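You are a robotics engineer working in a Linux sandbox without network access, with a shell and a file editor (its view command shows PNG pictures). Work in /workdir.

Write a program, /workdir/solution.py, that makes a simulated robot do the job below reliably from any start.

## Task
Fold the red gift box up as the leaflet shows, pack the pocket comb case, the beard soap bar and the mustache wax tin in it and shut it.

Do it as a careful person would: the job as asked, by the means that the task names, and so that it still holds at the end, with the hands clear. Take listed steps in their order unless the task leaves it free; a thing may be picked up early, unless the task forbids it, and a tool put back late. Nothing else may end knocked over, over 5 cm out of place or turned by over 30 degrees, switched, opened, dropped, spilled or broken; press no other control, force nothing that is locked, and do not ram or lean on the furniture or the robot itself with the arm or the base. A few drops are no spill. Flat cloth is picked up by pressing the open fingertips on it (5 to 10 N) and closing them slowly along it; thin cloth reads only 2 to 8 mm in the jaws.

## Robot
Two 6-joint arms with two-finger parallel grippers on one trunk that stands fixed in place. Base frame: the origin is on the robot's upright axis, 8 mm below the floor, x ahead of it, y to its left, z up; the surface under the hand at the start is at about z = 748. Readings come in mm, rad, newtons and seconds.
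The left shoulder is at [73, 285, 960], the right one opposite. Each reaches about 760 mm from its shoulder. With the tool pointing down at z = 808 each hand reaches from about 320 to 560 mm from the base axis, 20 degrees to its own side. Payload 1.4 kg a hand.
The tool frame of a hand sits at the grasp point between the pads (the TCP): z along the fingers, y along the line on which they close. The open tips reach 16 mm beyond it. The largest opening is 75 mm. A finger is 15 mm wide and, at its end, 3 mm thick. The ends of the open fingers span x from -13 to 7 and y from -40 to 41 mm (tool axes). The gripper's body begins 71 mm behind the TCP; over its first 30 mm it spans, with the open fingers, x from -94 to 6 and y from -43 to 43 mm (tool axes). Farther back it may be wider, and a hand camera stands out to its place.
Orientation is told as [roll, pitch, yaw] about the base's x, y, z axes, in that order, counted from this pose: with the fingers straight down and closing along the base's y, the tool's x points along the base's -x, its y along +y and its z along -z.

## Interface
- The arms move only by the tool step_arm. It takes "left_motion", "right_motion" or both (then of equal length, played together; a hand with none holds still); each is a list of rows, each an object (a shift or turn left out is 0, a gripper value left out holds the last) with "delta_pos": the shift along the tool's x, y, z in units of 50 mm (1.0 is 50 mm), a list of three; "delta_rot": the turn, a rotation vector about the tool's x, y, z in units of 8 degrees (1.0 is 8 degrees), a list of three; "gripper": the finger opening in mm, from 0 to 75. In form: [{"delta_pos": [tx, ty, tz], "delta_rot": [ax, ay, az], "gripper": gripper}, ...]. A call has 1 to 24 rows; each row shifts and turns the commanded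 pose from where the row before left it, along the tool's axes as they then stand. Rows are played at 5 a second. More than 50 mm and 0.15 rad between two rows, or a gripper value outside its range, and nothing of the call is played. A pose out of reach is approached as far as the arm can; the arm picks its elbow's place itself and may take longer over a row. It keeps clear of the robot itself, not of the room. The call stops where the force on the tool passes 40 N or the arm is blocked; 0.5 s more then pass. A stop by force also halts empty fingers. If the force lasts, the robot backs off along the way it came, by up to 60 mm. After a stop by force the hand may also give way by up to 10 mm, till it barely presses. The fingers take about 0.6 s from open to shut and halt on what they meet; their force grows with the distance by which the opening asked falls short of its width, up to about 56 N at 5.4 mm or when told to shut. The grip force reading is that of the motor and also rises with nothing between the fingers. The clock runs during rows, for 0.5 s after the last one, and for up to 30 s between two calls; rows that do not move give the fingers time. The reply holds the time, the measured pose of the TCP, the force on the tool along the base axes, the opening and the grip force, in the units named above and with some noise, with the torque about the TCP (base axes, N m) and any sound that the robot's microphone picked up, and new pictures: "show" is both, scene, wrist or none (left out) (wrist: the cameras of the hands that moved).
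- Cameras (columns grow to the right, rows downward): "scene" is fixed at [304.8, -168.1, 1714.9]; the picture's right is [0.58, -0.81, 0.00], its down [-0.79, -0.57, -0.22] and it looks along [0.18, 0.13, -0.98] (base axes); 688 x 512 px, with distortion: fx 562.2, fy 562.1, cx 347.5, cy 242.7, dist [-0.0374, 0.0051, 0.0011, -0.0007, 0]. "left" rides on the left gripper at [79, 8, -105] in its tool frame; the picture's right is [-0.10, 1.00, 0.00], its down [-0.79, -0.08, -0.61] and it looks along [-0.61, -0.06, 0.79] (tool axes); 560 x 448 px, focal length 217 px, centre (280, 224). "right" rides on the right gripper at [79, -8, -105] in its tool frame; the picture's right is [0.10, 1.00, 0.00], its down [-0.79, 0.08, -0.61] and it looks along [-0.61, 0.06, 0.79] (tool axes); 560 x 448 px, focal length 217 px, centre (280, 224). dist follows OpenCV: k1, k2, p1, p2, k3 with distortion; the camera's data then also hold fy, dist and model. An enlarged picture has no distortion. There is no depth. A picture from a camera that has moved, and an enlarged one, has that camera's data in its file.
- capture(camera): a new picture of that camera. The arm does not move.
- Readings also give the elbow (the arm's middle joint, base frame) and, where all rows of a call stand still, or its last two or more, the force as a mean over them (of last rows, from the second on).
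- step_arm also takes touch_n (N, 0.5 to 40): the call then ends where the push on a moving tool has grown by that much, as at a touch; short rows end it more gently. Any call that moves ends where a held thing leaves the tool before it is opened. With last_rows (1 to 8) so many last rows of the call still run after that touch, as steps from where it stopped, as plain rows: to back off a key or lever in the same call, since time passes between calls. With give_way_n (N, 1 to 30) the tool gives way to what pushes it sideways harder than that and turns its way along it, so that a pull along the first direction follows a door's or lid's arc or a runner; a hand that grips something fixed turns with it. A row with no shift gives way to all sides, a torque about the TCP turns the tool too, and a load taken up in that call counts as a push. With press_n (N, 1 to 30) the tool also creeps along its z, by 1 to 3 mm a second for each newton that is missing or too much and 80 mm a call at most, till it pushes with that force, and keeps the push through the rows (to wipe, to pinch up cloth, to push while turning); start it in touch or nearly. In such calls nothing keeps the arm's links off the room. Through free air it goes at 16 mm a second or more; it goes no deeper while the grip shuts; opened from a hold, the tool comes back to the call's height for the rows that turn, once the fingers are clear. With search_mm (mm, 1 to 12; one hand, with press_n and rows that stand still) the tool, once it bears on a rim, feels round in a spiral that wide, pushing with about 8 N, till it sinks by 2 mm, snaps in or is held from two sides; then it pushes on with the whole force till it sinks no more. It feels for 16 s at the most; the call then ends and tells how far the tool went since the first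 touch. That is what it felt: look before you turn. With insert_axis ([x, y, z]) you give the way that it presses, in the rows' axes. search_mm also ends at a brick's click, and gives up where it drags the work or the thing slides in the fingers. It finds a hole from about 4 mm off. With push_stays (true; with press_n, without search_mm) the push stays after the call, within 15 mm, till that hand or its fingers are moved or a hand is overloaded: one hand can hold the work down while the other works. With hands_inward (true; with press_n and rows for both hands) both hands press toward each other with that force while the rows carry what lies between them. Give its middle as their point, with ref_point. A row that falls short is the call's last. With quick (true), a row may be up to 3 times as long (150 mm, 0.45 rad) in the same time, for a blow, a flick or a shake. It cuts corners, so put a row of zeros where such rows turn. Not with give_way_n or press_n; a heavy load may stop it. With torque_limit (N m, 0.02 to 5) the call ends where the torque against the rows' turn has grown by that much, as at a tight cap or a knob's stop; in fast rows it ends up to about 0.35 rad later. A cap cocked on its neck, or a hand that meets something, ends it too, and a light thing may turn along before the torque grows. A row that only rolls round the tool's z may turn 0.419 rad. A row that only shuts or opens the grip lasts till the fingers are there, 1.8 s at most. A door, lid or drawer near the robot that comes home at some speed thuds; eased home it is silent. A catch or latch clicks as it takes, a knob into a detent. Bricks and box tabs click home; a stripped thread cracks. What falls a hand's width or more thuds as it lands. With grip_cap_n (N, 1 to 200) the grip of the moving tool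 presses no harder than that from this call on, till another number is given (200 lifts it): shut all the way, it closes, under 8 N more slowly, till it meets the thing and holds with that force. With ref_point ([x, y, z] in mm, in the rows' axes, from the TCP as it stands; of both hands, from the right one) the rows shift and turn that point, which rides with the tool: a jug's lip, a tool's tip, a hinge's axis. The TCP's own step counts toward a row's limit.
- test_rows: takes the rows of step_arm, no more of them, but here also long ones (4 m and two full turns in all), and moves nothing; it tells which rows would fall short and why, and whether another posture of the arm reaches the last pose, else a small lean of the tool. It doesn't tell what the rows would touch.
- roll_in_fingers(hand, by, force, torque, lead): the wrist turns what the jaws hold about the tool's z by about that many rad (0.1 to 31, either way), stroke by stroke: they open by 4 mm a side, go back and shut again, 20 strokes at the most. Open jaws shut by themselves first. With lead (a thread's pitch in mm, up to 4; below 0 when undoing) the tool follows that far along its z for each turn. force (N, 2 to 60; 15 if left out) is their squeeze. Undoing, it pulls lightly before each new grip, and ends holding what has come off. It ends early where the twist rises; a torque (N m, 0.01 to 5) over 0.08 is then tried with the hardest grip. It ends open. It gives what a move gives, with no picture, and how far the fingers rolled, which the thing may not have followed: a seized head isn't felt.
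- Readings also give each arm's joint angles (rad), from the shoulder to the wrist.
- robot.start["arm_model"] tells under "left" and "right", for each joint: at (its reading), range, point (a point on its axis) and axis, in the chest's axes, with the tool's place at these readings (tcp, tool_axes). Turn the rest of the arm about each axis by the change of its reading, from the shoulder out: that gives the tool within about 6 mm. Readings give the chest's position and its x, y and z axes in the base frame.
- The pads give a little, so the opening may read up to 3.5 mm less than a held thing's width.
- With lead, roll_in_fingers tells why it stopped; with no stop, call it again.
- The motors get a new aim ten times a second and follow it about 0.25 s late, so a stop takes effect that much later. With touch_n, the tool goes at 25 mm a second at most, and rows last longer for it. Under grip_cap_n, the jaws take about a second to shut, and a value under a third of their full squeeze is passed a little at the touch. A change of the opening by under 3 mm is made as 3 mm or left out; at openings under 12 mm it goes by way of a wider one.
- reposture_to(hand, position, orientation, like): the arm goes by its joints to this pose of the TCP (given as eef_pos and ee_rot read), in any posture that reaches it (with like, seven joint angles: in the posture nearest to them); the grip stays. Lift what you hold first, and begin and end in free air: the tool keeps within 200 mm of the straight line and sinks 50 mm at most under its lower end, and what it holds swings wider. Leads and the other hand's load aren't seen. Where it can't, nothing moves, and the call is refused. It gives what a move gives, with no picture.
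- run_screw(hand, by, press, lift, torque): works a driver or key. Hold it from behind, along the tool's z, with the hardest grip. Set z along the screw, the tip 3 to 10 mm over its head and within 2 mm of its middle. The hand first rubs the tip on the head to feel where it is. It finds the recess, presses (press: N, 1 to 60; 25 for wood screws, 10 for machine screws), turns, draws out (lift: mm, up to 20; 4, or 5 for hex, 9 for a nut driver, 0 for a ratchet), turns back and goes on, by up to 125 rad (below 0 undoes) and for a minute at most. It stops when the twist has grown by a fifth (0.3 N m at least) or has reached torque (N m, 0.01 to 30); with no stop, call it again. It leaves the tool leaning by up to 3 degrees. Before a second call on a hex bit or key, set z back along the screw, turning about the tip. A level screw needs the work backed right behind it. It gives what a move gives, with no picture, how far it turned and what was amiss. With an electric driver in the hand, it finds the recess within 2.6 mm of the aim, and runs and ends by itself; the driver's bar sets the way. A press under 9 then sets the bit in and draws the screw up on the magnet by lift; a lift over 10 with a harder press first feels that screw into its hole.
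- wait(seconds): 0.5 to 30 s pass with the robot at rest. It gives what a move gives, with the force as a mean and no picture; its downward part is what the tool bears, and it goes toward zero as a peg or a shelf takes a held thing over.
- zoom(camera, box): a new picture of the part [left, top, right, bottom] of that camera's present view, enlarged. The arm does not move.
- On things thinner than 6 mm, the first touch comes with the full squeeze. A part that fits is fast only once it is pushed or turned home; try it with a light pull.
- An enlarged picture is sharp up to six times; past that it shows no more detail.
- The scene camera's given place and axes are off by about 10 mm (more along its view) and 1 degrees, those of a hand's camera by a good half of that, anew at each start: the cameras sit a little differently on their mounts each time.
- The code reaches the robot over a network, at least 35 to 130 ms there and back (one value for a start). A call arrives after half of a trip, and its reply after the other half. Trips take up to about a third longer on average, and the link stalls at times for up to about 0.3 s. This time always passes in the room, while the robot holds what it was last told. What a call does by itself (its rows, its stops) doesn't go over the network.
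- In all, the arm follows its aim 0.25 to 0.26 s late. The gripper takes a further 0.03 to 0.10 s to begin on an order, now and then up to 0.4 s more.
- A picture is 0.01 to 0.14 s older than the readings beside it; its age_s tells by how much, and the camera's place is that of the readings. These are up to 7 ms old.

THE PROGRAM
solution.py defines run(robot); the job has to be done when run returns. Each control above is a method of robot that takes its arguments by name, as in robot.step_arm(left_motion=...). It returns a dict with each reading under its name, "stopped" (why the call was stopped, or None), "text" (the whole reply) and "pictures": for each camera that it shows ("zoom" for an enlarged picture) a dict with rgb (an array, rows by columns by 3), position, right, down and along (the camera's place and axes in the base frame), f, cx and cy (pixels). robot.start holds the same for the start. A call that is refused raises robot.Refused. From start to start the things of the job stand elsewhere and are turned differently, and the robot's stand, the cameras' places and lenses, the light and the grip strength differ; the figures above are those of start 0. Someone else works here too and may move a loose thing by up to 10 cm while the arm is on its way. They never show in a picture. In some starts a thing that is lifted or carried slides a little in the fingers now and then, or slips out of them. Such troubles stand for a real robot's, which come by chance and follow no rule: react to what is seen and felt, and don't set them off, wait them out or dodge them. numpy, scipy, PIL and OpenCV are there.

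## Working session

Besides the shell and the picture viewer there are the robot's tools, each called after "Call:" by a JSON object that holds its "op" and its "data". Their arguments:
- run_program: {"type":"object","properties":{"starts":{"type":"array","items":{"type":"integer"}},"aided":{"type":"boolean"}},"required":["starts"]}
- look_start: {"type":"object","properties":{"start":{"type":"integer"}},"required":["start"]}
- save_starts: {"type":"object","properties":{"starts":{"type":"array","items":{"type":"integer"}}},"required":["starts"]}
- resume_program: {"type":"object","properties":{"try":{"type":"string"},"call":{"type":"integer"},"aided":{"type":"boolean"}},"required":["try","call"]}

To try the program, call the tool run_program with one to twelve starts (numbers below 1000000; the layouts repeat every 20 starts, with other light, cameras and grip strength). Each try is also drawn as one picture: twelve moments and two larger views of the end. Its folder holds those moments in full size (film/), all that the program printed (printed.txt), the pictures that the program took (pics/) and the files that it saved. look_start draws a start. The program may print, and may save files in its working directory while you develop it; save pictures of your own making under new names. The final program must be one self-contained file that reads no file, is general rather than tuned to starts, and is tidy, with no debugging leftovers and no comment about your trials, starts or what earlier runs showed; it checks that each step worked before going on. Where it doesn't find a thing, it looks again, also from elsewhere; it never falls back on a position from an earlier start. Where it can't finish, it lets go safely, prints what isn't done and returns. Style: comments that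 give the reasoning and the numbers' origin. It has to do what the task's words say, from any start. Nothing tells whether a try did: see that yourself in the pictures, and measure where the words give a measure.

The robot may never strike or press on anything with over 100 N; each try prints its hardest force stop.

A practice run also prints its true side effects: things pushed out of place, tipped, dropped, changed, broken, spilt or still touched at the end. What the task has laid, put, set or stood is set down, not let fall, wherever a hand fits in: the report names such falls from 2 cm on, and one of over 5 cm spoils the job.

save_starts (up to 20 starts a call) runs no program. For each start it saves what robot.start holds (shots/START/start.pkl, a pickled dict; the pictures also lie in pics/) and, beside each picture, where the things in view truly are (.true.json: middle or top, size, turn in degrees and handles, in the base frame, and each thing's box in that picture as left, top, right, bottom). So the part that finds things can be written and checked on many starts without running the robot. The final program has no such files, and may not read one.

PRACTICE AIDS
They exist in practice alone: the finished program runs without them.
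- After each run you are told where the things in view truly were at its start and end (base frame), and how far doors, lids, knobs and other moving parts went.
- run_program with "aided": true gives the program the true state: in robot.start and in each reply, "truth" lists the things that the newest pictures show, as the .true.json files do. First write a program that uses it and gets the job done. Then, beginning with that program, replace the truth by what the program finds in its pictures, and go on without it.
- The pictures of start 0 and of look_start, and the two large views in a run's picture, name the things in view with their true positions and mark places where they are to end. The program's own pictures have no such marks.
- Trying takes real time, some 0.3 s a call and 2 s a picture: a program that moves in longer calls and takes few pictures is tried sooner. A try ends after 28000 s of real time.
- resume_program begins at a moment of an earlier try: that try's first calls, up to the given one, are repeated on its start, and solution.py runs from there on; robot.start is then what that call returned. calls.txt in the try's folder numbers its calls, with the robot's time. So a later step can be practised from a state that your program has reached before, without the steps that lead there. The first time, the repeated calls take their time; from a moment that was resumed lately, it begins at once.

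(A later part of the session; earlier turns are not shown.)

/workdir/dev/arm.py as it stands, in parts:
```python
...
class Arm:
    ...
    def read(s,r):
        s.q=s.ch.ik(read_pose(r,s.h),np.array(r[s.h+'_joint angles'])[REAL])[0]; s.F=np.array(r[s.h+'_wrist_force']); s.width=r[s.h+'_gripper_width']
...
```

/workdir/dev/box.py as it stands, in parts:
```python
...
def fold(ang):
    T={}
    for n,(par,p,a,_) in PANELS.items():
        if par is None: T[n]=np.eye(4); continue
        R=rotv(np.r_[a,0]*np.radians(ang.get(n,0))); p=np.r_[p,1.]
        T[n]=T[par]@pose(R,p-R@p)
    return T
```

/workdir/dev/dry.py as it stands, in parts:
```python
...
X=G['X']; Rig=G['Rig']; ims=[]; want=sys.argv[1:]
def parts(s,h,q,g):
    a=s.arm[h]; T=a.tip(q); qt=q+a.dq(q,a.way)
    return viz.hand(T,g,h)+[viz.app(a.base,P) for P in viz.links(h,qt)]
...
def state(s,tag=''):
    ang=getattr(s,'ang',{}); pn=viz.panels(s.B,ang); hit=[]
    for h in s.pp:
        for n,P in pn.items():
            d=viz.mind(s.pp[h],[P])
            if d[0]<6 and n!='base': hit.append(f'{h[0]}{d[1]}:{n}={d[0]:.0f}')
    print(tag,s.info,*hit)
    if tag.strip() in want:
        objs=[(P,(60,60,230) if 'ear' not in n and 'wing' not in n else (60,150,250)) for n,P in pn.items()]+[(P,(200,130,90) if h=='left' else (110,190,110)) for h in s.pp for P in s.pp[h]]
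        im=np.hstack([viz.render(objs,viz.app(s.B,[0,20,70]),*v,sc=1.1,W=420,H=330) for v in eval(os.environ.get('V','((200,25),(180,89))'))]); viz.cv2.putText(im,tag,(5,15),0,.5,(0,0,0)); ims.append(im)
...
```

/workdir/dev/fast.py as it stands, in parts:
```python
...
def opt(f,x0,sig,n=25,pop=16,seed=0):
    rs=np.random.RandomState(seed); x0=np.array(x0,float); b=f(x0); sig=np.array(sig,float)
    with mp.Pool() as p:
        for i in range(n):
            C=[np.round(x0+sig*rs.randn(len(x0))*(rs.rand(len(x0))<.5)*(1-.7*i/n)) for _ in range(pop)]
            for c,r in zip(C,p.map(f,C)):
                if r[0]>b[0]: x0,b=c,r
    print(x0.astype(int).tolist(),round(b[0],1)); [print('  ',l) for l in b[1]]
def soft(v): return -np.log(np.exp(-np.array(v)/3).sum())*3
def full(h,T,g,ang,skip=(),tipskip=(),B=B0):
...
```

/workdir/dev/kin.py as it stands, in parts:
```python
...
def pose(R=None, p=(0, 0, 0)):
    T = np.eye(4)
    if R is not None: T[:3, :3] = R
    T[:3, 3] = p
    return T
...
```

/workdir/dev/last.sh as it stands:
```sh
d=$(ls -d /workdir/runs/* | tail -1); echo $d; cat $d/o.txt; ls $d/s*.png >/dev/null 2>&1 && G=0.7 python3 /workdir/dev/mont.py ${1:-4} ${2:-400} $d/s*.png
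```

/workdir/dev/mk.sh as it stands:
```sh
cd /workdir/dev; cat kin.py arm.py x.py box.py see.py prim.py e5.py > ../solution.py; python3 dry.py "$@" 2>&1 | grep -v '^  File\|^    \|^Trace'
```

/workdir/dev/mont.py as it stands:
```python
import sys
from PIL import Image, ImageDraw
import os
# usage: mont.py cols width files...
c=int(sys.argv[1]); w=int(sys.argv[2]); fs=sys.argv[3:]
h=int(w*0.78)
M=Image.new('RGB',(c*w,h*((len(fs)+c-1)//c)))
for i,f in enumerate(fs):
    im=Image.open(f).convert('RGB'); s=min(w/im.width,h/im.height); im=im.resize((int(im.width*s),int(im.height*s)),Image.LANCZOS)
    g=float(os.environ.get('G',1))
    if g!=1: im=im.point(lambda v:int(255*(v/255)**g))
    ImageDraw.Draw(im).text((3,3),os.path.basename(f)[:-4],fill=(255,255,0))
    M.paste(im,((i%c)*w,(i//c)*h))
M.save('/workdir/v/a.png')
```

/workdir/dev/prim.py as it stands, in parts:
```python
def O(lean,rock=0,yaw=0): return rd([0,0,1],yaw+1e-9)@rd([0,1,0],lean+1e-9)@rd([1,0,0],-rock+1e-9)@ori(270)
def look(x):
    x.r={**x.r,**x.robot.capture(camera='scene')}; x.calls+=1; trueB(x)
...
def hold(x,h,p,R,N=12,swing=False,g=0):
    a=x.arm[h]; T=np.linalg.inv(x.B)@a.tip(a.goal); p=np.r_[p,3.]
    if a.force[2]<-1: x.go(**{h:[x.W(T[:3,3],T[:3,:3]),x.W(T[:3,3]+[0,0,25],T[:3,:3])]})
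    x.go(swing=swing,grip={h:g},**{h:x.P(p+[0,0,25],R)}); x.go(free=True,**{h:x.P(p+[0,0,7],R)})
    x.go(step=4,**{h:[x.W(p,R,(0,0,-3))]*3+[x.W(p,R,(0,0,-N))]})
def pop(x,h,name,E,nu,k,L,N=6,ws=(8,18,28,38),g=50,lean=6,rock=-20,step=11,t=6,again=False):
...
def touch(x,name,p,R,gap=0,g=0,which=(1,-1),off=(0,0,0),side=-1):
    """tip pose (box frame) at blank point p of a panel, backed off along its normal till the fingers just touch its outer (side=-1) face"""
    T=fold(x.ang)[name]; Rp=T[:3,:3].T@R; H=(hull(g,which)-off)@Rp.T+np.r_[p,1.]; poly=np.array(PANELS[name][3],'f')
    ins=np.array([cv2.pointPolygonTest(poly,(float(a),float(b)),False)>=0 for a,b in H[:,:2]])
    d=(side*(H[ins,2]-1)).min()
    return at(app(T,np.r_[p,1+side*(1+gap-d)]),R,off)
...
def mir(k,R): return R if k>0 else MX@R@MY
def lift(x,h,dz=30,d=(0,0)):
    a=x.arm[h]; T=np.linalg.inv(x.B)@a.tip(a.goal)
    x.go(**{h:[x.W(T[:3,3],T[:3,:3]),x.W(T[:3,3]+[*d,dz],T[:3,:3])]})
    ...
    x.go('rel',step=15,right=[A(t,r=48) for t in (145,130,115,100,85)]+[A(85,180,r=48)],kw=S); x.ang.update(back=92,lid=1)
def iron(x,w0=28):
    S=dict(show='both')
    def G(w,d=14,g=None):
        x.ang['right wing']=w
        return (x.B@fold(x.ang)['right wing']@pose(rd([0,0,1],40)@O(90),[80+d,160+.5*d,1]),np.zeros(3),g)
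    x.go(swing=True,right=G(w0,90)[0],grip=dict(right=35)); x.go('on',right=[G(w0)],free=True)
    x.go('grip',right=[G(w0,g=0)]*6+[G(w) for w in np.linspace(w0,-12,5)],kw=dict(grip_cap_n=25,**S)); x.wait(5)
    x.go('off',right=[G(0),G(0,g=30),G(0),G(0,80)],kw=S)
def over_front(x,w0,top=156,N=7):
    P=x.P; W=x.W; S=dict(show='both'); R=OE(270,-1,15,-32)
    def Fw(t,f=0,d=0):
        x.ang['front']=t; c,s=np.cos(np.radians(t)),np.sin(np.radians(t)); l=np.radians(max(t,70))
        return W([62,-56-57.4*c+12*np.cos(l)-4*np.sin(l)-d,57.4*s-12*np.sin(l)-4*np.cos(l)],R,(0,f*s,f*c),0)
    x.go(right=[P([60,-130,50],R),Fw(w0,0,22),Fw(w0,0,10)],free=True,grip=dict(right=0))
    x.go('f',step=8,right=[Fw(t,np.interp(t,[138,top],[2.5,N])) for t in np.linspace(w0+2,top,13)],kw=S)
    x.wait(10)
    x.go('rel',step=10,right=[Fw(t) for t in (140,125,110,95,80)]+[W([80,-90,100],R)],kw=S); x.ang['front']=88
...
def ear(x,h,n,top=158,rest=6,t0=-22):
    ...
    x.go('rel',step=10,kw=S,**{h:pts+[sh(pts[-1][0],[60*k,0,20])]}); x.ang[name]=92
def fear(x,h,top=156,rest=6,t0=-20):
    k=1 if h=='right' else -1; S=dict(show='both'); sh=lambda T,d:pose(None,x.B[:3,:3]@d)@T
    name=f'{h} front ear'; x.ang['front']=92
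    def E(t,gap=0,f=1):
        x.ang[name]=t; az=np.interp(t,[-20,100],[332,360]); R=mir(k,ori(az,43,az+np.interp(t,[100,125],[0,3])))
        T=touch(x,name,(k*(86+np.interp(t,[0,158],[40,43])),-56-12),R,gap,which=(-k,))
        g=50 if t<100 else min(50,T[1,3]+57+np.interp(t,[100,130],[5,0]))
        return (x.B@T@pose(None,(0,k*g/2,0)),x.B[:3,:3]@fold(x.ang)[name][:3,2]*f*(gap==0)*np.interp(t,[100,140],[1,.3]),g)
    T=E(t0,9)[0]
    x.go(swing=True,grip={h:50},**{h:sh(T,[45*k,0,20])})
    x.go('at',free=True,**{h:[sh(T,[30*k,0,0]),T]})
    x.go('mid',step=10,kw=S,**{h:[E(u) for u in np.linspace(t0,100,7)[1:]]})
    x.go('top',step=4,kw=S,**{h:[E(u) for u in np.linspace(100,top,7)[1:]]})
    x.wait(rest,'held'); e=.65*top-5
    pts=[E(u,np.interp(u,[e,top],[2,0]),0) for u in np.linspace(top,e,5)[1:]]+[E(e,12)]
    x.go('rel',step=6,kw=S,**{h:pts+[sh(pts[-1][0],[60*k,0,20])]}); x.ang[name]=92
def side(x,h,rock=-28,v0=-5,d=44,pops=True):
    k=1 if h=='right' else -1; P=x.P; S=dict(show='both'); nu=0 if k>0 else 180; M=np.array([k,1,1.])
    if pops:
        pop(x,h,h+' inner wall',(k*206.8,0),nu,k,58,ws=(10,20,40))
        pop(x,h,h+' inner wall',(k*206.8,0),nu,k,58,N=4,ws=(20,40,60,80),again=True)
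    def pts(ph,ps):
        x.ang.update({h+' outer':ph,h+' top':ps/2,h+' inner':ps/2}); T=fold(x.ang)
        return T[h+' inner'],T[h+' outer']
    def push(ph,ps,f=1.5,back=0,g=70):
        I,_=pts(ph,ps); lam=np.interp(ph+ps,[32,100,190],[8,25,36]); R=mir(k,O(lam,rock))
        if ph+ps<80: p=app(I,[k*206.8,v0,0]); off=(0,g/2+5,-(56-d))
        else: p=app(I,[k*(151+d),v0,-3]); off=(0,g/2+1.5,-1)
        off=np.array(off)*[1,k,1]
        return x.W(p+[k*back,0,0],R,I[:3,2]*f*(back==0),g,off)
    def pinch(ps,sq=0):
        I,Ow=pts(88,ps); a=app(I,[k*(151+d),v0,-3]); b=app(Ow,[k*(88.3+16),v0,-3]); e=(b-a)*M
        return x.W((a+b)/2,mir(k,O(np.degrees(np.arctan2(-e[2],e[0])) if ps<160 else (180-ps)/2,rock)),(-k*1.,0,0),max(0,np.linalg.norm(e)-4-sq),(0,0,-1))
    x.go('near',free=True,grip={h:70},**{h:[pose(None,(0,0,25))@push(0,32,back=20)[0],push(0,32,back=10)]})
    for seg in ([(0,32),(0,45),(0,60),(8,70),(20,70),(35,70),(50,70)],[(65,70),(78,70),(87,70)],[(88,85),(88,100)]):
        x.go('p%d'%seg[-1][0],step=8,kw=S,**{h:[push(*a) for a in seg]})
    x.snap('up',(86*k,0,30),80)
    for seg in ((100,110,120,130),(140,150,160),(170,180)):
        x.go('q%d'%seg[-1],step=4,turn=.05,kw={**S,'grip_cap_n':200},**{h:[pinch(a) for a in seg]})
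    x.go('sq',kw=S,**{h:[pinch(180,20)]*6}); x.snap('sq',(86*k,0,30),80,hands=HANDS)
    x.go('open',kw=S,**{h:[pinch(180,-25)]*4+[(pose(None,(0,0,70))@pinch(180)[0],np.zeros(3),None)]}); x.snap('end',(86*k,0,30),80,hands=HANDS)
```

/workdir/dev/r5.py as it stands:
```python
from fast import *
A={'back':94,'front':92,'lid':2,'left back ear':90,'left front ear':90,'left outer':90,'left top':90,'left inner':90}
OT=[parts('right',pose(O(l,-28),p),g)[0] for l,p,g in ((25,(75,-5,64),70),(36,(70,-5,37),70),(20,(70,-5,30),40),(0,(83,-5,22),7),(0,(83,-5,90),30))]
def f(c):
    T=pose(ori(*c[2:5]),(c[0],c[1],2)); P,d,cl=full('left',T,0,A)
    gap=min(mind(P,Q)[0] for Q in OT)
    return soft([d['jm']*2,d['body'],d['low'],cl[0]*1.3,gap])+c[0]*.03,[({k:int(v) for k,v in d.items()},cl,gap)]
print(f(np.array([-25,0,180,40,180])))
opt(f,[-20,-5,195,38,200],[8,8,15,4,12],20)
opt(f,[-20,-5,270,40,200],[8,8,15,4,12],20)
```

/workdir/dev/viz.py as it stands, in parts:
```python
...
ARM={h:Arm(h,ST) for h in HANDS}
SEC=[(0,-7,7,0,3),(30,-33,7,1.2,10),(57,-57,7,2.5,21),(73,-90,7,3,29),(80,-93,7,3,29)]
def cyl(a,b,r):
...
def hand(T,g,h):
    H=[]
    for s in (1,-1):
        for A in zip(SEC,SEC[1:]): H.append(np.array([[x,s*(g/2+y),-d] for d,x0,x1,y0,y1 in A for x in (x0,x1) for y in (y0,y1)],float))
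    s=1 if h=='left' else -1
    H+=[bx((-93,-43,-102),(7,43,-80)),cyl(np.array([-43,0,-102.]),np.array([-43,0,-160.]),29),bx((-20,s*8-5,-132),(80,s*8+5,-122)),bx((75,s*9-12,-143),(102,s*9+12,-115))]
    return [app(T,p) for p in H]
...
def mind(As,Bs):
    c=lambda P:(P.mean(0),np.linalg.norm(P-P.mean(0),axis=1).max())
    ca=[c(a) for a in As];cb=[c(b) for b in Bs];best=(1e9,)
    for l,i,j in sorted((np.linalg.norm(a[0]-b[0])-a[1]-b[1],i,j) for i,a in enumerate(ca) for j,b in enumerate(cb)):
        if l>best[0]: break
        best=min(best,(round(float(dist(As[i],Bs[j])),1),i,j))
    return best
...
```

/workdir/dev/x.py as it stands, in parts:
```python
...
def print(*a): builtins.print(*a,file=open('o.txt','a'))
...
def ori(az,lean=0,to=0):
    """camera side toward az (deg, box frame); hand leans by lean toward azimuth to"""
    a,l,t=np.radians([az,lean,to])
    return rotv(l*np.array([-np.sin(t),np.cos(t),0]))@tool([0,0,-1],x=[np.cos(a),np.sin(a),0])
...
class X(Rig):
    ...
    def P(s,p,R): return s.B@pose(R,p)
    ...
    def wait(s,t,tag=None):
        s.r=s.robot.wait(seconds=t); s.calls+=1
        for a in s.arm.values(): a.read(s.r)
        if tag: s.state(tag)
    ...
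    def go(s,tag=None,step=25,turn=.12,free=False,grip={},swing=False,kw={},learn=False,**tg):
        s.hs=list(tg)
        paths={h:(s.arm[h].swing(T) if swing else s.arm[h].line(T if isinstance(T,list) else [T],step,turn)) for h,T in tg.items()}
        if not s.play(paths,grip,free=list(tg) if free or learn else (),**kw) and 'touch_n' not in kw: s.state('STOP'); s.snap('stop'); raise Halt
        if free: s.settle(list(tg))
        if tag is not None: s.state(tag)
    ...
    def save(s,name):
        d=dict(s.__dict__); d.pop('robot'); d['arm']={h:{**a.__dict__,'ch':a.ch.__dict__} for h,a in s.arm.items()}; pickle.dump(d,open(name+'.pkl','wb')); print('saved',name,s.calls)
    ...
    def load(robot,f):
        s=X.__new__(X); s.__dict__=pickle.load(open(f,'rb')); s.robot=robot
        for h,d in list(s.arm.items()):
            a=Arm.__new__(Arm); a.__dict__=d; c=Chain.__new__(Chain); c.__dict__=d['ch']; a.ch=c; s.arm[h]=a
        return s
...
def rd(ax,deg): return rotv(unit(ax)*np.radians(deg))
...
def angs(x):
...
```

```bash
cd /workdir/dev && sed -i '/^opt/d; /^print/d' r5.py && cat >> r5.py <<'E'
for l in (-12,-22):
  A['lid']=l
  for c in ([-25,0,180,35,180],[-25,-10,180,33,185],[-25,-10,190,33,190],[-35,-12,180,30,180],[-45,-12,180,25,190],[-25,-12,170,33,185],[-25,-15,195,33,180]): print(l,c,f(np.array(c))[1])
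E
python3 r5.py; V="((200,25),(270,5))" sh mk.sh q130 >/dev/null
```

```text
-12 [-25, 0, 180, 35, 180] [({'jm': 59, 'body': 170, 'low': 37}, (-9.9, '12:tuck'), 33.8)]
-12 [-25, -10, 180, 33, 185] [({'jm': 59, 'body': 155, 'low': 42}, (4.1, '8:front'), 29.1)]
-12 [-25, -10, 190, 33, 190] [({'jm': 58, 'body': 149, 'low': 42}, (4.4, '8:left inner'), 24.2)]
-12 [-35, -12, 180, 30, 180] [({'jm': 62, 'body': 158, 'low': 47}, (-1.1, '12:tuck'), 34.1)]
-12 [-45, -12, 180, 25, 190] [({'jm': 60, 'body': 150, 'low': 49}, (2.8, '6:left inner'), 27.5)]
-12 [-25, -12, 170, 33, 185] [({'jm': 56, 'body': 138, 'low': 43}, (1.2, '8:front'), 26.3)]
-12 [-25, -15, 195, 33, 180] [({'jm': 60, 'body': 154, 'low': 41}, (-7.8, '12:tuck'), 24.5)]
-22 [-25, 0, 180, 35, 180] [({'jm': 59, 'body': 170, 'low': 37}, (7.3, '12:tuck'), 33.8)]
-22 [-25, -10, 180, 33, 185] [({'jm': 59, 'body': 155, 'low': 42}, (4.1, '8:front'), 29.1)]
-22 [-25, -10, 190, 33, 190] [({'jm': 58, 'body': 149, 'low': 42}, (4.4, '8:left inner'), 24.2)]
-22 [-35, -12, 180, 30, 180] [({'jm': 62, 'body': 158, 'low': 47}, (5.6, '2:left inner'), 34.1)]
-22 [-45, -12, 180, 25, 190] [({'jm': 60, 'body': 150, 'low': 49}, (2.8, '6:left inner'), 27.5)]
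-22 [-25, -12, 170, 33, 185] [({'jm': 56, 'body': 138, 'low': 43}, (1.2, '8:front'), 26.3)]
-22 [-25, -15, 195, 33, 180] [({'jm': 60, 'body': 154, 'low': 41}, (-0.7, '8:left inner'), 24.5)]
```

View /workdir/v/a.png

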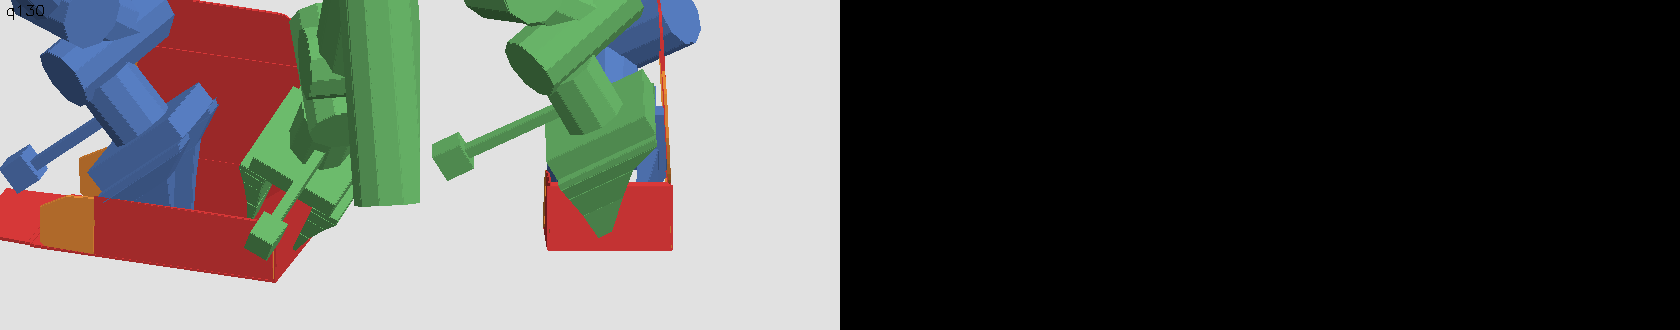

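```bash
cd /workdir/dev
python3 - <<'E'
s=open('prim.py').read()
i=s.index('def iron'); j=s.index('def over_front')
s=s[:i]+'''def iron(x,w0=28,w1=-12):
    S=dict(show='both')
    def G(w,d=14,g=None,b=95,l=1):
        x.ang.update({'right wing':w,'back':b,'lid':l})
        return (x.B@fold(x.ang)['right wing']@pose(rd([0,0,1],40)@O(90),[80+d,160+.5*d,1]),np.zeros(3),g)
    x.go(swing=True,right=G(w0,90)[0],grip=dict(right=35)); x.go('on',right=[G(w0)],free=True)
    x.go('grip',right=[G(w0,g=0)]*6+[G(w,b=100) for w in np.linspace(w0,w1,5)],kw=dict(grip_cap_n=40,**S))
    x.go('back',step=10,right=[G(w1,b=108,l=-10),G(w1,b=108,l=-28),G(w1,b=108,l=-52)],kw=S); x.wait(6)
    x.go('off',step=10,right=[G(0,b=102,l=-36),G(0,b=96,l=-24),G(0,g=30,b=96,l=-24),G(0,b=96,l=-24),G(0,80,b=96,l=-24)],kw=S)
'''+s[j:]
open('prim.py','w').write(s)
E
cat > e5.py <<'E'
def run(robot):
    x=X.load(robot,'/workdir/runs/049_start2/b.pkl'); P=x.P
    iron(x,-2,-2); x.go(swing=True,right=P([210,30,90],ori(270,50,0))); look(x); x.state()
    ear(x,'right','back'); x.go(right=P([200,-40,70],ori(320,45,350))); look(x)
    fear(x,'right'); x.go(right=P([230,-60,70],ori(340,30,350))); look(x); x.state(); x.save('a')
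    lift(x,'left',80); x.go(left=P([-20,0,75],ori(180,35,183)),grip=dict(left=0)); hold(x,'left',(-20,0),ori(180,35,183),12); look(x)
    pop(x,'right','right inner wall',(206.8,0),0,1,58,ws=(10,20,40))
    pop(x,'right','right inner wall',(206.8,0),0,1,58,N=4,ws=(20,40,60,80),again=True); x.save('b')
    side(x,'right',pops=False); x.save('c')
E
sh mk.sh | cut -c1-200 | grep -A1 "WARN\|^back\|^off\|^q1"
```

```text
(no output)
```

```bash
cd /workdir/dev && sh mk.sh | cut -c1-200 | tail
```

```text
on rows 4 joint (34, 'r6') gap (246.6, 3, 4) body 146 low 28 tip 104 l0:left inner=1
grip rows 11 joint (41, 'r5') gap (247.2, 2, 4) body 146 low 28 tip 104 l0:left inner=1 r5:right wing=0
sol.Unreachable: right 1.7 [ 0.2  1.1  0.8  1.6  0.6 -1.4] [458. -94. 839.]
```

```bash
cd /workdir/dev && cat > r6.py <<'E'
from fast import *
for sk in (-10,0,10,20,30,40,55):
    o=[]
    for w,b,l in ((28,95,1),(-12,100,1),(28,108,-52),(10,108,-52),(28,100,-24),(-12,100,-24),(0,96,-24)):
        T=fold({'right wing':w,'back':b,'lid':l})['right wing']@pose(rd([0,0,1],sk+1e-9)@O(90),[94,167,1]); o.append(int(parts('right',T,0)[1]['jm']))
    print(sk,o)
print(np.degrees(ARM['right'].ch.lim))
E
python3 r6.py
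```

```text
-10 [-9, -9, 8, -9, -9, -9, -9]
0 [-9, -9, 32, 11, 8, -9, 1]
10 [4, -9, 33, 13, 35, -9, 7]
20 [27, 17, 36, 20, 40, 3, 16]
30 [32, 26, 40, 27, 45, 10, 26]
40 [40, 32, 40, 18, 51, 12, 26]
55 [54, 39, 14, -9, 47, 10, 15]
[[-148.  173.]
 [ -88.  118.]
 [   2.  175.]
 [ -88.   88.]
 [   2.  178.]
 [-118.  118.]]
```

```bash
cd /workdir/dev && python3 - <<'E'
s=open('prim.py').read()
i=s.index("    x.go('grip',right=[G(w0,g=0)]*6+[G(w,b=100)"); j=s.index('def over_front')
s=s[:i]+'''    x.go('grip',right=[G(w0,g=0)]*6,kw=dict(grip_cap_n=40,**S))
    x.go('back',step=10,right=[G(20,b=108,l=-10),G(18,b=108,l=-28),G(15,b=108,l=-52)],kw=S); x.wait(6)
    x.go('flat',step=10,right=[G(12,b=102,l=-36),G(5,b=98,l=-24),G(w1,b=98,l=-24)],kw=S); x.wait(4)
    x.go('off',step=10,right=[G(0,b=96,l=-24),G(0,g=30,b=96,l=-24),G(0,b=96,l=-24),G(0,80,b=96,l=-24)],kw=S)
'''+s[j:]
open('prim.py','w').write(s)
E
sed -i 's/iron(x,-2,-2)/iron(x,-2,-8)/' e5.py; sh mk.sh | cut -c1-200 | grep -A1 "WARN\|^back\|^off\|^q1\|sol\."
```

```text
back rows 11 joint (32, 'r4') gap (245.9, 2, 0) body 146 low 28 tip 97 l0:left inner=1 r5:right wing=0
flat rows 6 joint (21, 'r4') gap (246.7, 2, 0) body 146 low 28 tip 93 l0:left inner=1 r0:right wing=0
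off rows 12 joint (12, 'r4') gap (247.3, 2, 0) body 146 low 28 tip 98 l0:left inner=1
 rows 14 joint (14, 'r4') gap (326.3, 2, 0) body 146 low 28 tip 76 l0:left inner=1
--
backmid rows 13 joint (34, 'r5') gap (263.3, 0, 0) body 83 low 16 tip 7 l0:left inner=1 r0:right back ear=1
   WARN rows 8 joint (17, 'r4') gap (204.6, 6, 11) body 77 low 8 tip 6
backtop rows 8 joint (17, 'r4') gap (204.6, 6, 11) body 77 low 8 tip 6 l0:left inner=1 r0:right back ear=1
rel rows 17 joint (18, 'r4') gap (227.7, 0, 0) body 75 low 11 tip 6 l0:left inner=1
--
   WARN rows 10 joint (36, 'l6') gap (331.5, 6, 2) body 107 low 25 tip -2
near rows 5 joint (31, 'r3') gap (182.2, 6, 2) body 64 low 39 tip 6
--
q130 rows 8 joint (30, 'r3') gap (40.6, 6, 2) body 56 low 39 tip 13 r4:right front ear=4 r4:right outer=3 r0:right inner=3
q160 rows 6 joint (38, 'r3') gap (39.9, 6, 8) body 56 low 39 tip 12 r4:right front ear=5 r4:right outer=4 r0:right inner=3
q180 rows 4 joint (45, 'r3') gap (32.5, 6, 8) body 56 low 39 tip 12 r0:right front ear=2 r0:right back ear=2 r4:right outer=1 r5:right top=2 r0:right inner=2
sq rows 6 joint (50, 'r3') gap (32.5, 6, 8) body 56 low 39 tip 12 r0:right front ear=0 r0:right back ear=0 r5:right outer=0 r5:right top=3 r0:right inner=1
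```

Call:
{"op": "resume_program", "data": {"try": "049_start2", "call": 168, "aided": true}}

```text
start 2: the program ran to its end; ended at 433 s after 81 calls; force stops 0; side effects: gift box is still touched; picture: runs/052_start2/film.png
truly, at the start (base frame, mm): red gift box middle [294.0, -11.0, 740.0], turned -96.0 degrees; pocket comb case middle [451.0, -274.0, 747.0], turned 103.0 degrees; red gift box inside top [298.0, -12.0, 741.0], turned -96.0 degrees; beard soap bar middle [376.0, -442.0, 749.0], turned -41.0 degrees; mustache wax tin middle [416.0, 338.0, 748.0], turned 178.0 degrees; red gift box front wall middle [210.0, -2.0, 740.0], turned to 0.0 degrees (shut 90.0, open 0.0); red gift box left outer wall middle [306.0, 106.0, 740.0], turned to -0.0 degrees (shut 90.0, open 0.0); red gift box left front ear middle [223.0, 107.0, 740.0], turned to -0.0 degrees (shut 90.0, open 0.0); red gift box left wall top middle [310.0, 137.0, 740.0], turned to 0.0 degrees (shut 90.0, open 0.0); red gift box right wall top middle [279.0, -159.0, 740.0], turned to 0.0 degrees (shut 90.0, open 0.0); red gift box right inner wall middle [276.0, -190.0, 740.0], turned to 0.0 degrees (shut 90.0, open 0.0); red gift box back wall middle [379.0, -20.0, 740.0], turned to -0.0 degrees (shut 90.0, open 0.0); red gift box right outer wall middle [282.0, -128.0, 740.0], turned to -0.0 degrees (shut 90.0, open 0.0); red gift box left back ear middle [389.0, 90.0, 740.0], turned to 0.0 degrees (shut 90.0, open 0.0); red gift box left inner wall middle [313.0, 167.0, 740.0], turned to 0.0 degrees (shut 90.0, open 0.0); red gift box right back ear middle [366.0, -130.0, 740.0], turned to 0.0 degrees (shut 90.0, open 0.0)
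truly, at the end (base frame, mm): red gift box middle [390.0, -2.0, 740.0], turned -89.0 degrees; pocket comb case middle [451.0, -274.0, 747.0], turned 103.0 degrees; red gift box inside top [394.0, -2.0, 741.0], turned -89.0 degrees; beard soap bar middle [376.0, -442.0, 749.0], turned -41.0 degrees; mustache wax tin middle [416.0, 338.0, 748.0], turned 178.0 degrees; red gift box back wall middle [449.0, 0.0, 769.0], turned to 83.3 degrees (shut 90.0, open 0.0); red gift box front wall middle [327.0, -3.0, 768.0], turned to 74.9 degrees (shut 90.0, open 0.0); red gift box right back ear middle [427.0, -92.0, 770.0], turned to 78.7 degrees (shut 90.0, open 0.0); red gift box right front ear middle [336.0, -113.0, 769.0], turned to 16.3 degrees (shut 90.0, open 0.0); red gift box left outer wall middle [387.0, 116.0, 740.0], turned to 0.0 degrees (shut 90.0, open 0.0); red gift box right lid wing middle [468.0, -102.0, 853.0], turned to -1.7 degrees (shut 90.0, open 0.0); red gift box left back ear middle [457.0, 108.0, 766.0], turned to -23.5 degrees (shut 90.0, open 0.0); red gift box right outer wall middle [393.0, -119.0, 740.0], turned to -0.0 degrees (shut 90.0, open 0.0); red gift box left front ear middle [318.0, 106.0, 765.0], turned to -14.8 degrees (shut 90.0, open 0.0); red gift box right wall top middle [394.0, -151.0, 741.0], turned to 12.6 degrees (shut 90.0, open 0.0); red gift box left wall top middle [387.0, 147.0, 740.0], turned to -0.3 degrees (shut 90.0, open 0.0)
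truly, parts that move: red gift box front wall turns from 90 (shut) to 0 (open) degrees: 0 at the start, 0 to 110.9 on the way, 74.9 at the end; red gift box left outer wall turns from 90 (shut) to 0 (open) degrees: -0 at the start, -3.9 to 1.5 on the way, 0 at the end; red gift box left front ear turns from 90 (shut) to 0 (open) degrees: -0 at the start, -14.8 to -0 on the way, -14.8 at the end; red gift box left wall top turns from 90 (shut) to 0 (open) degrees: 0 at the start, -0.3 to 1.3 on the way, -0.3 at the end; red gift box right wall top turns from 90 (shut) to 0 (open) degrees: 0 at the start, 0 to 28.6 on the way, 12.6 at the end; red gift box right inner wall turns from 90 (shut) to 0 (open) degrees: 0 at the start, 0 to 43.3 on the way, 22.9 at the end; red gift box back wall turns from 90 (shut) to 0 (open) degrees: -0 at the start, -0 to 95.1 on the way, 83.3 at the end; red gift box right outer wall turns from 90 (shut) to 0 (open) degrees: -0 at the start, -6.1 to 3.8 on the way, -0 at the end
```

```bash
cd /workdir && sh dev/last.sh 4 400 | sed 's/Lbe=-25 //; s/Lfe=-15 //'
```

```text
/workdir/runs/052_start2
172 on R[ 95.8  46.6 110.8] F[ 0 -2  0] box[0 0 1] y-89 t0 Rbe=-19 Rlg=-2 bw=91 fw=92
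173 grip R[ 94.   45.4 111.1] F[-1 -1  0] box[0 0 1] y-89 t0 Rbe=-19 bw=95 fw=92
174 back R[ 91.5  84.2 106.2] F[0 0 2] box[0 0 2] y-89 t0 Rbe=-19 Rlg=15 bw=79 fw=92 l=-16
176 flat R[ 94.1  71.1 109.7] F[ 0 -2  0] box[0 0 2] y-89 t0 Rbe=-19 Rlg=-8 bw=87 fw=92 l=-11
178 off R[159.9  75.2 139.9] F[-1 -3  0] box[0 0 2] y-89 t0 Rbe=-19 bw=85 fw=92 l=-6
180  R[208.7  30.   87.5] F[1 1 0] box[0 0 2] y-89 t0 Rbe=-19 bw=85 fw=92 l=-6
186 at R[111.2  89.1  13. ] F[0 1 0] box[0 0 2] y-89 t0 Rbe=-19 bw=85 fw=92 l=-6
187 backmid R[93.8 12.5  9.4] F[1 1 1] box[0 0 2] y-89 t0 Rbe=80 Rfe=-15 bw=80 fw=92
188 backtop R[49.1 33.   6.2] F[ 0 -2  2] box[0 0 4] y-89 t1 Low=-4 Rbe=135 Rfe=-15 bw=70 fw=92 l=-6
189 held R[49.  33.   6.4] F[ 1 -1  1] box[0 0 4] y-89 t1 Lbe=-24 Low=-4 Rbe=135 Rfe=-15 bw=70 fw=92 l=-6
190 rel R[153.8  12.2  27.2] F[-1  0 -1] box[0 0 2] y-89 t1 Lbe=-24 Low=-3 Rbe=79 Rfe=-15 bw=73 fw=92 l=-5
198 at R[ 106.6 -109.1   13.8] F[ 0 -1  1] box[0 0 2] y-89 t1 Lbe=-24 Low=-2 Rbe=79 Rfe=-15 bw=73 fw=92 l=-5
199 mid R[115.4 -68.5  10.5] F[16 -8 19] box[0 1 3] y-89 t1 Lbe=-24 Rbe=79 Rfe=19 Row=-5 Rwt=4 bw=83 fw=108 l=-5
200 top R[110.6 -55.2   6.7] F[20 -3 22] box[0 1 4] y-89 t1 Lbe=-24 Rbe=79 Rfe=19 Row=-6 Rwt=5 bw=83 fw=111 l=-5
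201 held R[110.5 -55.2   6.7] F[20 -3 21] box[-1  1  4] y-89 t2 Lbe=-24 Rbe=79 Rfe=19 Row=-6 Rwt=5 bw=83 fw=111 l=-5
202 rel R[156.2 -37.5  31.2] F[-1  0 -1] box[-1  2  1] y-89 t0 Lbe=-24 Rbe=79 Rfe=15 bw=83 fw=92 l=-5
204  R[230.3 -64.4  70.5] F[ 0  1 -1] box[0 0 1] y-89 t0 Lbe=-24 Rbe=79 Rfe=15 bw=83 fw=92 l=-5
saved a 204
222 held R[169.5   3.3  38.6] F[4 0 0] box[0 0 1] y-89 t0 Lbe=-24 Rbe=79 Rfe=15 Riw=20 Rwt=16 bw=83 fw=92
right inner wall 6 | [-1.1  0.8] 1 [-13.   34.5] 20 [ 7.8 24. ] 8
228 held R[139.2   2.6  54.9] F[ 1 -1  1] box[0 0 1] y-89 t0 Lbe=-24 Rbe=79 Rfe=15 Riw=43 Row=4 Rwt=29 bw=83 fw=83 l=-5
right inner wall 4 | [2.3 0.5] 8 [-43.4  50.9] 43 [ 7.7 25.1] 23
saved b 229
234 near R[246.9   2.1  14.8] F[0 0 0] box[0 0 1] y-89 t0 Lbe=-24 Rbe=79 Riw=22 Rwt=13 bw=83 fw=83 l=-5
235 p50 R[134.9  -6.6  73.2] F[ 0  0 -1] box[0 0 1] y-89 t0 Lbe=-24 Rbe=79 Rfe=16 Riw=23 Rwt=13 bw=83 fw=75 l=-5
236 p87 R[80.2 -8.3 60. ] F[ 1 -1  1] box[0 0 1] y-89 t0 Lbe=-24 Rbe=79 Rfe=16 Riw=23 Rwt=13 bw=83 fw=75 l=-5
237 p88 R[ 74.2 -11.6  30.3] F[0 0 1] box[0 0 1] y-89 t0 Lbe=-24 Rbe=79 Rfe=16 Riw=23 Rwt=13 bw=83 fw=75
239 q130 R[66.3 -2.6 29.4] F[ 1  0 -1] box[0 0 1] y-89 t0 Lbe=-24 Rbe=79 Rfe=16 Riw=23 Rwt=13 bw=83 fw=75 l=-5
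240 q160 R[71.2 -2.3 21.2] F[ 1 -1  1] box[0 0 1] y-89 t0 Lbe=-24 Rbe=79 Rfe=16 Riw=23 Rwt=13 bw=83 fw=75
241 q180 R[78.2 -3.5 16.8] F[ 2 -1  0] box[0 0 1] y-89 t0 Lbe=-24 Rbe=79 Rfe=16 Riw=23 Rwt=13 bw=83 fw=75
242 sq R[78.2 -3.5 16.9] F[ 1 -1  0] box[0 0 1] y-89 t0 Lbe=-24 Rbe=79 Rfe=16 Riw=23 Rwt=13 bw=83 fw=75
246 open R[84.3 -6.5 84.7] F[-1  0 -2] box[0 0 1] y-89 t0 Lbe=-24 Rbe=79 Rfe=16 Rwt=13 bw=83 fw=75 l=-5
saved c 249
```

```bash
cd /workdir/dev; sed -i 's/(80,-93,7,3,29)\]/(87,-93,7,3,29)]/; s/bx((-93,-43,-102),(7,43,-80))/bx((-93,-43,-108),(7,43,-87))/' viz.py && cat > r5.py <<'E'
from fast import *
A={'back':92,'front':91,'lid':1,'left back ear':90,'left front ear':90,'left outer':90,'left top':90,'left inner':90}
K=((25,(75,-5,64),70),(36,(70,-5,37),70),(20,(70,-5,30),40),(0,(83,-5,22),7),(0,(83,-5,90),30))
for rock in (-20,-28,-35,-42):
    print(rock,[(int(r[1]['body']),r[2]) for r in [full('right',pose(O(l,rock),p),g,A) for l,p,g in K]])
OT=[parts('right',pose(O(l,-30),p),g)[0] for l,p,g in K]
def f(c):
    T=pose(ori(*c[2:5]),(c[0],c[1],2)); P,d,cl=full('left',T,0,A)
    gap=min(mind(P,Q)[0] for Q in OT)
    return soft([d['jm']*2,d['body'],d['low'],cl[0]*1.3,gap])+c[0]*.03,[({k:int(v) for k,v in d.items()},cl,gap)]
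opt(f,[-26,-7,175,29,203],[8,8,15,4,12],20)
opt(f,[-40,0,270,30,255],[8,8,15,4,12],20)
opt(f,[-30,0,230,30,230],[8,8,15,4,12],20)
E
python3 r5.py
```

```text
-20 [(76, (-7.2, '3:tuck')), (64, (-6.0, '3:right wing')), (66, (-5.2, '3:lid')), (67, (-8.6, '12:tuck')), (94, (-5.9, '8:tuck'))]
-28 [(57, (1.3, '2:tuck')), (50, (1.9, '2:right wing')), (51, (1.8, '2:lid')), (51, (2.5, '2:lid')), (76, (2.1, '2:tuck'))]
-35 [(44, (6.1, '2:tuck')), (42, (8.5, '5:right front ear')), (42, (6.1, '2:tuck')), (42, (6.7, '2:lid')), (60, (6.1, '2:tuck'))]
-42 [(36, (21.5, '2:tuck')), (36, (0.5, '6:right front ear')), (36, (3.6, '6:right front ear')), (36, (4.8, '1:front')), (45, (23.1, '2:tuck'))]
[-31, -7, 171, 28, 198] 6.6
   ({'jm': 56, 'body': 134, 'low': 44}, (6.0, '12:tuck'), 14.4)
[-37, -4, 269, 33, 254] 3.5
   ({'jm': 51, 'body': 47, 'low': 41}, (3.9, '2:left inner'), 10.7)
[66, -4, 176, 19, 214] 2.1
   ({'jm': 63, 'body': 140, 'low': 49}, (8.8, '7:front'), 0.2)
```

```bash
cd /workdir/dev && python3 - <<'E'
s=open('prim.py').read()
i=s.index("    x.go('grip',right=[G(w0,g=0)]*6,kw"); j=s.index('def over_front')
s=s[:i]+'''    x.go('grip',right=[G(w0,g=0)]*6+[G(w,b=100) for w in np.linspace(w0,w1,5)],kw=dict(grip_cap_n=25,**S)); x.wait(5)
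    x.go('off',right=[G(0,b=98),G(0,g=30),G(0),G(0,80)],kw=S)
'''+s[j:]
i=s.index('def fear'); j=s.index('def side')
s=s[:i]+'''def fear(x,h,top=156,rest=6,t0=-22):
    k=1 if h=='right' else -1; S=dict(show='both'); sh=lambda T,d:pose(None,x.B[:3,:3]@d)@T
    name=f'{h} front ear'; x.ang['front']=92
    def E(t,gap=0,f=1,two=True):
        x.ang[name]=t; az=np.interp(t,[40,90],[352,360])
        R=mir(k,ori(az,44,az+np.interp(t,[100,125],[0,3])) if two else ori(np.interp(t,[40,95],[349,354]),45,np.interp(t,[-22,95],[330,340])))
        T=touch(x,name,(k*(86+np.interp(t,[0,158],[40,43])),-56-12),R,gap,which=(-k,))
        g=0 if not two else 50 if t<100 else min(50,T[1,3]+57+np.interp(t,[100,130],[5,0]))
        return (x.B@T@pose(None,(0,k*g/2,0)),x.B[:3,:3]@fold(x.ang)[name][:3,2]*f*(gap==0)*np.interp(t,[100,140],[1,.3]),g)
    T=E(t0,9,two=False)[0]
    x.go(swing=True,grip={h:0},**{h:sh(T,[45*k,0,25])})
    x.go('at',free=True,step=12,**{h:[sh(T,[30*k,0,3]),T]})
    x.go('one',step=10,kw=S,**{h:[E(u,two=False) for u in np.linspace(t0,95,7)[1:]]})
    x.go('re',step=10,kw=S,**{h:[E(u,3,0,False) for u in (75,55)]+[E(42,8,0,False),E(42,8),E(42,8),E(42,8)]})
    x.go('mid',step=10,kw=S,**{h:[E(u) for u in (60,80,100)]})
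    x.go('top',step=4,kw=S,**{h:[E(u) for u in np.linspace(100,top,7)[1:]]})
    x.wait(rest,'held'); e=.65*top-5
    pts=[E(u,np.interp(u,[e,top],[2,0]),0) for u in np.linspace(top,e,5)[1:]]+[E(e,12)]
    x.go('rel',step=6,kw=S,**{h:pts+[sh(pts[-1][0],[60*k,0,20])]}); x.ang[name]=92
'''+s[j:]
open('prim.py','w').write(s.replace('rock=-28,v0=-5','rock=-33,v0=-5'))
E
cat > e5.py <<'E'
def run(robot):
    x=X.load(robot,'/workdir/runs/050_start2/a.pkl'); P=x.P; RH=ori(171,28,198)
    fear(x,'right'); x.go(right=P([230,-60,70],ori(340,30,350))); look(x); x.state(); x.save('a')
    if angs(x).get('right front ear',90)<80: return
    lift(x,'left',80); x.go(left=P([-31,-7,75],RH),grip=dict(left=0)); hold(x,'left',(-31,-7),RH,12); look(x); x.state()
    pop(x,'right','right inner wall',(206.8,0),0,1,58,ws=(10,20,40))
    pop(x,'right','right inner wall',(206.8,0),0,1,58,N=4,ws=(20,40,60,80),again=True); x.save('b')
    side(x,'right',pops=False); x.save('c')
E
sed -i 's/if d\[0\]<6 and/if d[0]<9 and/' dry.py; sh mk.sh | cut -c1-200 | head -12
```

```text
at rows 6 joint (7, 'r3') gap (254.6, 6, 2) body 56 low 26 tip 9 l0:left inner=1
one rows 13 joint (11, 'r3') gap (224.0, 6, 2) body 80 low 22 tip 6 l0:left inner=1 r1:right front ear=0 r0:right outer=7
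re rows 11 joint (21, 'r3') gap (245.0, 6, 2) body 92 low 23 tip 6 l0:left inner=1 r4:right front ear=8 r4:right outer=7
mid rows 7 joint (29, 'r3') gap (228.2, 6, 2) body 112 low 23 tip 7 l0:left inner=1 r0:front=6 r4:right front ear=1 r4:right outer=7
top rows 12 joint (41, 'r3') gap (192.3, 6, 6) body 131 low 23 tip 7 l0:left inner=1 r0:front=1 r4:right front ear=2
rel rows 21 joint (39, 'r3') gap (205.2, 6, 2) body 127 low 23 tip 7 l0:left inner=1
 rows 4 joint (38, 'r3') gap (330.9, 6, 2) body 107 low 27 tip 54 l0:left inner=1
   WARN rows 10 joint (36, 'l6') gap (331.8, 6, 2) body 107 low 25 tip -2
 rows 7 joint (59, 'l3') gap (181.4, 7, 2) body 107 low 46 tip 99 l7:front=9 l12:tuck=8
near rows 5 joint (26, 'r3') gap (175.5, 2, 2) body 59 low 46 tip 6 l7:front=9 l12:tuck=8
p50 rows 19 joint (26, 'r3') gap (88.2, 2, 0) body 53 low 46 tip 9 l7:front=9 l12:tuck=8 r0:right inner=2
p87 rows 9 joint (27, 'r3') gap (35.2, 2, 0) body 52 low 46 tip 52 l7:front=9 l12:tuck=8 r0:right inner=2
```

Call:
{"op": "resume_program", "data": {"try": "050_start2", "call": 177, "aided": true}}

```text
start 2: the program ran to its end; ended at 409 s after 56 calls; force stops 0; side effects: gift box is still touched; picture: runs/053_start2/film.png
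truly, at the start (base frame, mm): red gift box middle [294.0, -11.0, 740.0], turned -96.0 degrees; pocket comb case middle [451.0, -274.0, 747.0], turned 103.0 degrees; red gift box inside top [298.0, -12.0, 741.0], turned -96.0 degrees; beard soap bar middle [376.0, -442.0, 749.0], turned -41.0 degrees; mustache wax tin middle [416.0, 338.0, 748.0], turned 178.0 degrees; red gift box front wall middle [210.0, -2.0, 740.0], turned to 0.0 degrees (shut 90.0, open 0.0); red gift box left outer wall middle [306.0, 106.0, 740.0], turned to -0.0 degrees (shut 90.0, open 0.0); red gift box left front ear middle [223.0, 107.0, 740.0], turned to -0.0 degrees (shut 90.0, open 0.0); red gift box left wall top middle [310.0, 137.0, 740.0], turned to 0.0 degrees (shut 90.0, open 0.0); red gift box right wall top middle [279.0, -159.0, 740.0], turned to 0.0 degrees (shut 90.0, open 0.0); red gift box right inner wall middle [276.0, -190.0, 740.0], turned to 0.0 degrees (shut 90.0, open 0.0); red gift box back wall middle [379.0, -20.0, 740.0], turned to -0.0 degrees (shut 90.0, open 0.0); red gift box right outer wall middle [282.0, -128.0, 740.0], turned to -0.0 degrees (shut 90.0, open 0.0); red gift box left back ear middle [389.0, 90.0, 740.0], turned to 0.0 degrees (shut 90.0, open 0.0); red gift box left inner wall middle [313.0, 167.0, 740.0], turned to 0.0 degrees (shut 90.0, open 0.0); red gift box right back ear middle [366.0, -130.0, 740.0], turned to 0.0 degrees (shut 90.0, open 0.0)
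truly, at the end (base frame, mm): red gift box middle [392.0, 2.0, 740.0], turned -87.0 degrees; pocket comb case middle [451.0, -274.0, 747.0], turned 103.0 degrees; red gift box inside top [396.0, 2.0, 741.0], turned -87.0 degrees; beard soap bar middle [376.0, -442.0, 749.0], turned -41.0 degrees; mustache wax tin middle [416.0, 338.0, 748.0], turned 178.0 degrees; red gift box right inner wall middle [398.0, -99.0, 804.0], turned to 74.0 degrees (shut 90.0, open 0.0); red gift box front wall middle [335.0, -2.0, 769.0], turned to 87.8 degrees (shut 90.0, open 0.0); red gift box right wall top middle [399.0, -123.0, 788.0], turned to 27.2 degrees (shut 90.0, open 0.0); red gift box right front ear middle [365.0, -86.0, 769.0], turned to 90.0 degrees (shut 90.0, open 0.0); red gift box right outer wall middle [398.0, -105.0, 763.0], turned to 51.2 degrees (shut 90.0, open 0.0); red gift box left outer wall middle [385.0, 119.0, 741.0], turned to 0.2 degrees (shut 90.0, open 0.0); red gift box back wall middle [452.0, 5.0, 769.0], turned to 81.6 degrees (shut 90.0, open 0.0); red gift box right back ear middle [433.0, -83.0, 771.0], turned to 87.7 degrees (shut 90.0, open 0.0); red gift box left front ear middle [322.0, 107.0, 768.0], turned to -14.8 degrees (shut 90.0, open 0.0); red gift box right lid wing middle [470.0, -96.0, 854.0], turned to 3.7 degrees (shut 90.0, open 0.0); red gift box left back ear middle [456.0, 114.0, 766.0], turned to -24.9 degrees (shut 90.0, open 0.0)
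truly, parts that move: red gift box front wall turns from 90 (shut) to 0 (open) degrees: 0 at the start, 0 to 91.8 on the way, 87.8 at the end; red gift box left outer wall turns from 90 (shut) to 0 (open) degrees: -0 at the start, -0 to 0.6 on the way, 0.2 at the end; red gift box left front ear turns from 90 (shut) to 0 (open) degrees: -0 at the start, -14.8 to -0 on the way, -14.8 at the end; red gift box left wall top turns from 90 (shut) to 0 (open) degrees: 0 at the start, -0.2 to 0 on the way, -0.2 at the end; red gift box right wall top turns from 90 (shut) to 0 (open) degrees: 0 at the start, 0 to 52.6 on the way, 27.2 at the end; red gift box right inner wall turns from 90 (shut) to 0 (open) degrees: 0 at the start, 0 to 128.3 on the way, 74 at the end; red gift box back wall turns from 90 (shut) to 0 (open) degrees: -0 at the start, -0 to 86.9 on the way, 81.6 at the end; red gift box right outer wall turns from 90 (shut) to 0 (open) degrees: -0 at the start, -0.4 to 90.5 on the way, 51.2 at the end
```

```bash
cd /workdir && sh dev/last.sh 4 400 | sed 's/Lbe=-2. //; s/Lfe=-15 //'
```

```text
/workdir/runs/053_start2
183 at R[117.4 -86.1  13.9] F[0 0 0] box[0 0 1] y-89 t0 Rbe=95 Rfe=-15 bw=87 fw=92
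184 one R[ 86.5 -12.9  12.5] F[ 2 -2  1] box[0 0 2] y-89 t0 Rbe=95 Rfe=97 Rlg=-2 bw=87 fw=92
185 re R[121.  -63.7  12.5] F[ 0 -1  1] box[0 0 1] y-89 t0 Rbe=95 Rfe=48 bw=87 fw=91
186 mid R[ 83.  -36.9  13.7] F[ 1 -1  1] box[0 0 1] y-89 t0 Rbe=95 Rfe=100 bw=87 fw=90
187 top R[ 49.2 -48.3  10.1] F[-1  1 -1] box[0 0 1] y-89 t0 Rbe=95 Rfe=158 bw=87 fw=91
188 held R[ 49.2 -48.3  10.1] F[ 0  1 -1] box[0 0 1] y-89 t0 Rbe=95 Rfe=158 bw=87 fw=91
189 rel R[156.2 -37.3  32.4] F[ 1  0 -2] box[0 0 1] y-89 t0 Rbe=95 Rfe=93 Rlg=-2 bw=87 fw=88
191  R[230.  -61.5  72.2] F[-1  0  0] box[0 0 1] y-89 t0 Rbe=95 Rfe=93 Rlg=-2 bw=87 fw=88
saved a 191
200  L[-34.  -11.2   2.6] F[-3 -2 16] box[0 0 1] y-89 t0 Rbe=95 Rfe=93 bw=87 fw=88
209 held R[171.3   2.8  37.8] F[5 0 0] box[0 0 1] y-89 t0 Rbe=95 Rfe=93 Riw=19 Rwt=16 bw=87 fw=88
right inner wall 6 | [-0.9  0.7] 0 [-11.2  33.8] 18 [ 7.1 24.7] 7
214 held R[162.1  -1.3  49.7] F[7 0 3] box[0 1 1] y-88 t0 Rbe=95 Rfe=93 Riw=21 Row=9 Rwt=17 bw=80 fw=88
right inner wall 4 | [0.9 0.5] 7 [-17.8  47.1] 18 [ 8.2 25.5] 12
saved b 215
217 near R[248.8   1.4  15. ] F[0 0 0] box[-1  2  1] y-88 t0 Rbe=95 Rfe=93 Riw=12 Rwt=7 bw=80 fw=88
218 p50 R[138.1  -2.9  74.6] F[ 1  0 -1] box[-4  4  1] y-86 t0 Rbe=95 Rfe=93 Riw=59 Rlg=4 Row=42 Rwt=22 bw=80 fw=88
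219 p87 R[80.6 -5.5 62.5] F[ 1 -1  2] box[-4  4  1] y-86 t0 Rbe=95 Rfe=93 Riw=63 Rlg=4 Row=79 Rwt=21 bw=80 fw=88
220 p88 R[72.3 -5.9 34.7] F[0 0 2] box[-4  4  1] y-86 t0 Rbe=95 Rfe=93 Riw=90 Row=84 Rwt=22 bw=80 fw=88
222 q130 R[68.1 -2.7 29.4] F[ 2 -1  0] box[-4  4  1] y-86 t0 Rbe=94 Rfe=93 Riw=109 Row=90 Rwt=20 bw=80 fw=88
223 q160 R[74.7 -2.7 22.7] F[ 1 -1  3] box[-4  4  1] y-86 t0 Rbe=90 Rfe=92 Riw=128 Row=90 Rwt=28 bw=81 fw=88
  !! 224 ['stopped in row 4 (right hand): the held thing left the tool; the commanded pose is now the measured one']
225 q180 R[81.2 -2.5 20.1] F[ 2 -2  2] box[-4  4  1] y-86 t0 Rbe=90 Rfe=90 Riw=126 Rlg=4 Row=90 Rwt=51 bw=81 fw=88
226 sq R[81.9 -2.8 20. ] F[ 1 -1  3] box[-4  4  1] y-87 t0 Rbe=90 Rfe=90 Riw=127 Rlg=4 Row=90 Rwt=53 bw=82 fw=88
230 open R[84.  -6.5 84.2] F[ 0  0 -2] box[-4  4  1] y-87 t0 Rbe=88 Rfe=90 Riw=74 Rlg=4 Row=51 Rwt=27 bw=82 fw=88
saved c 233
```

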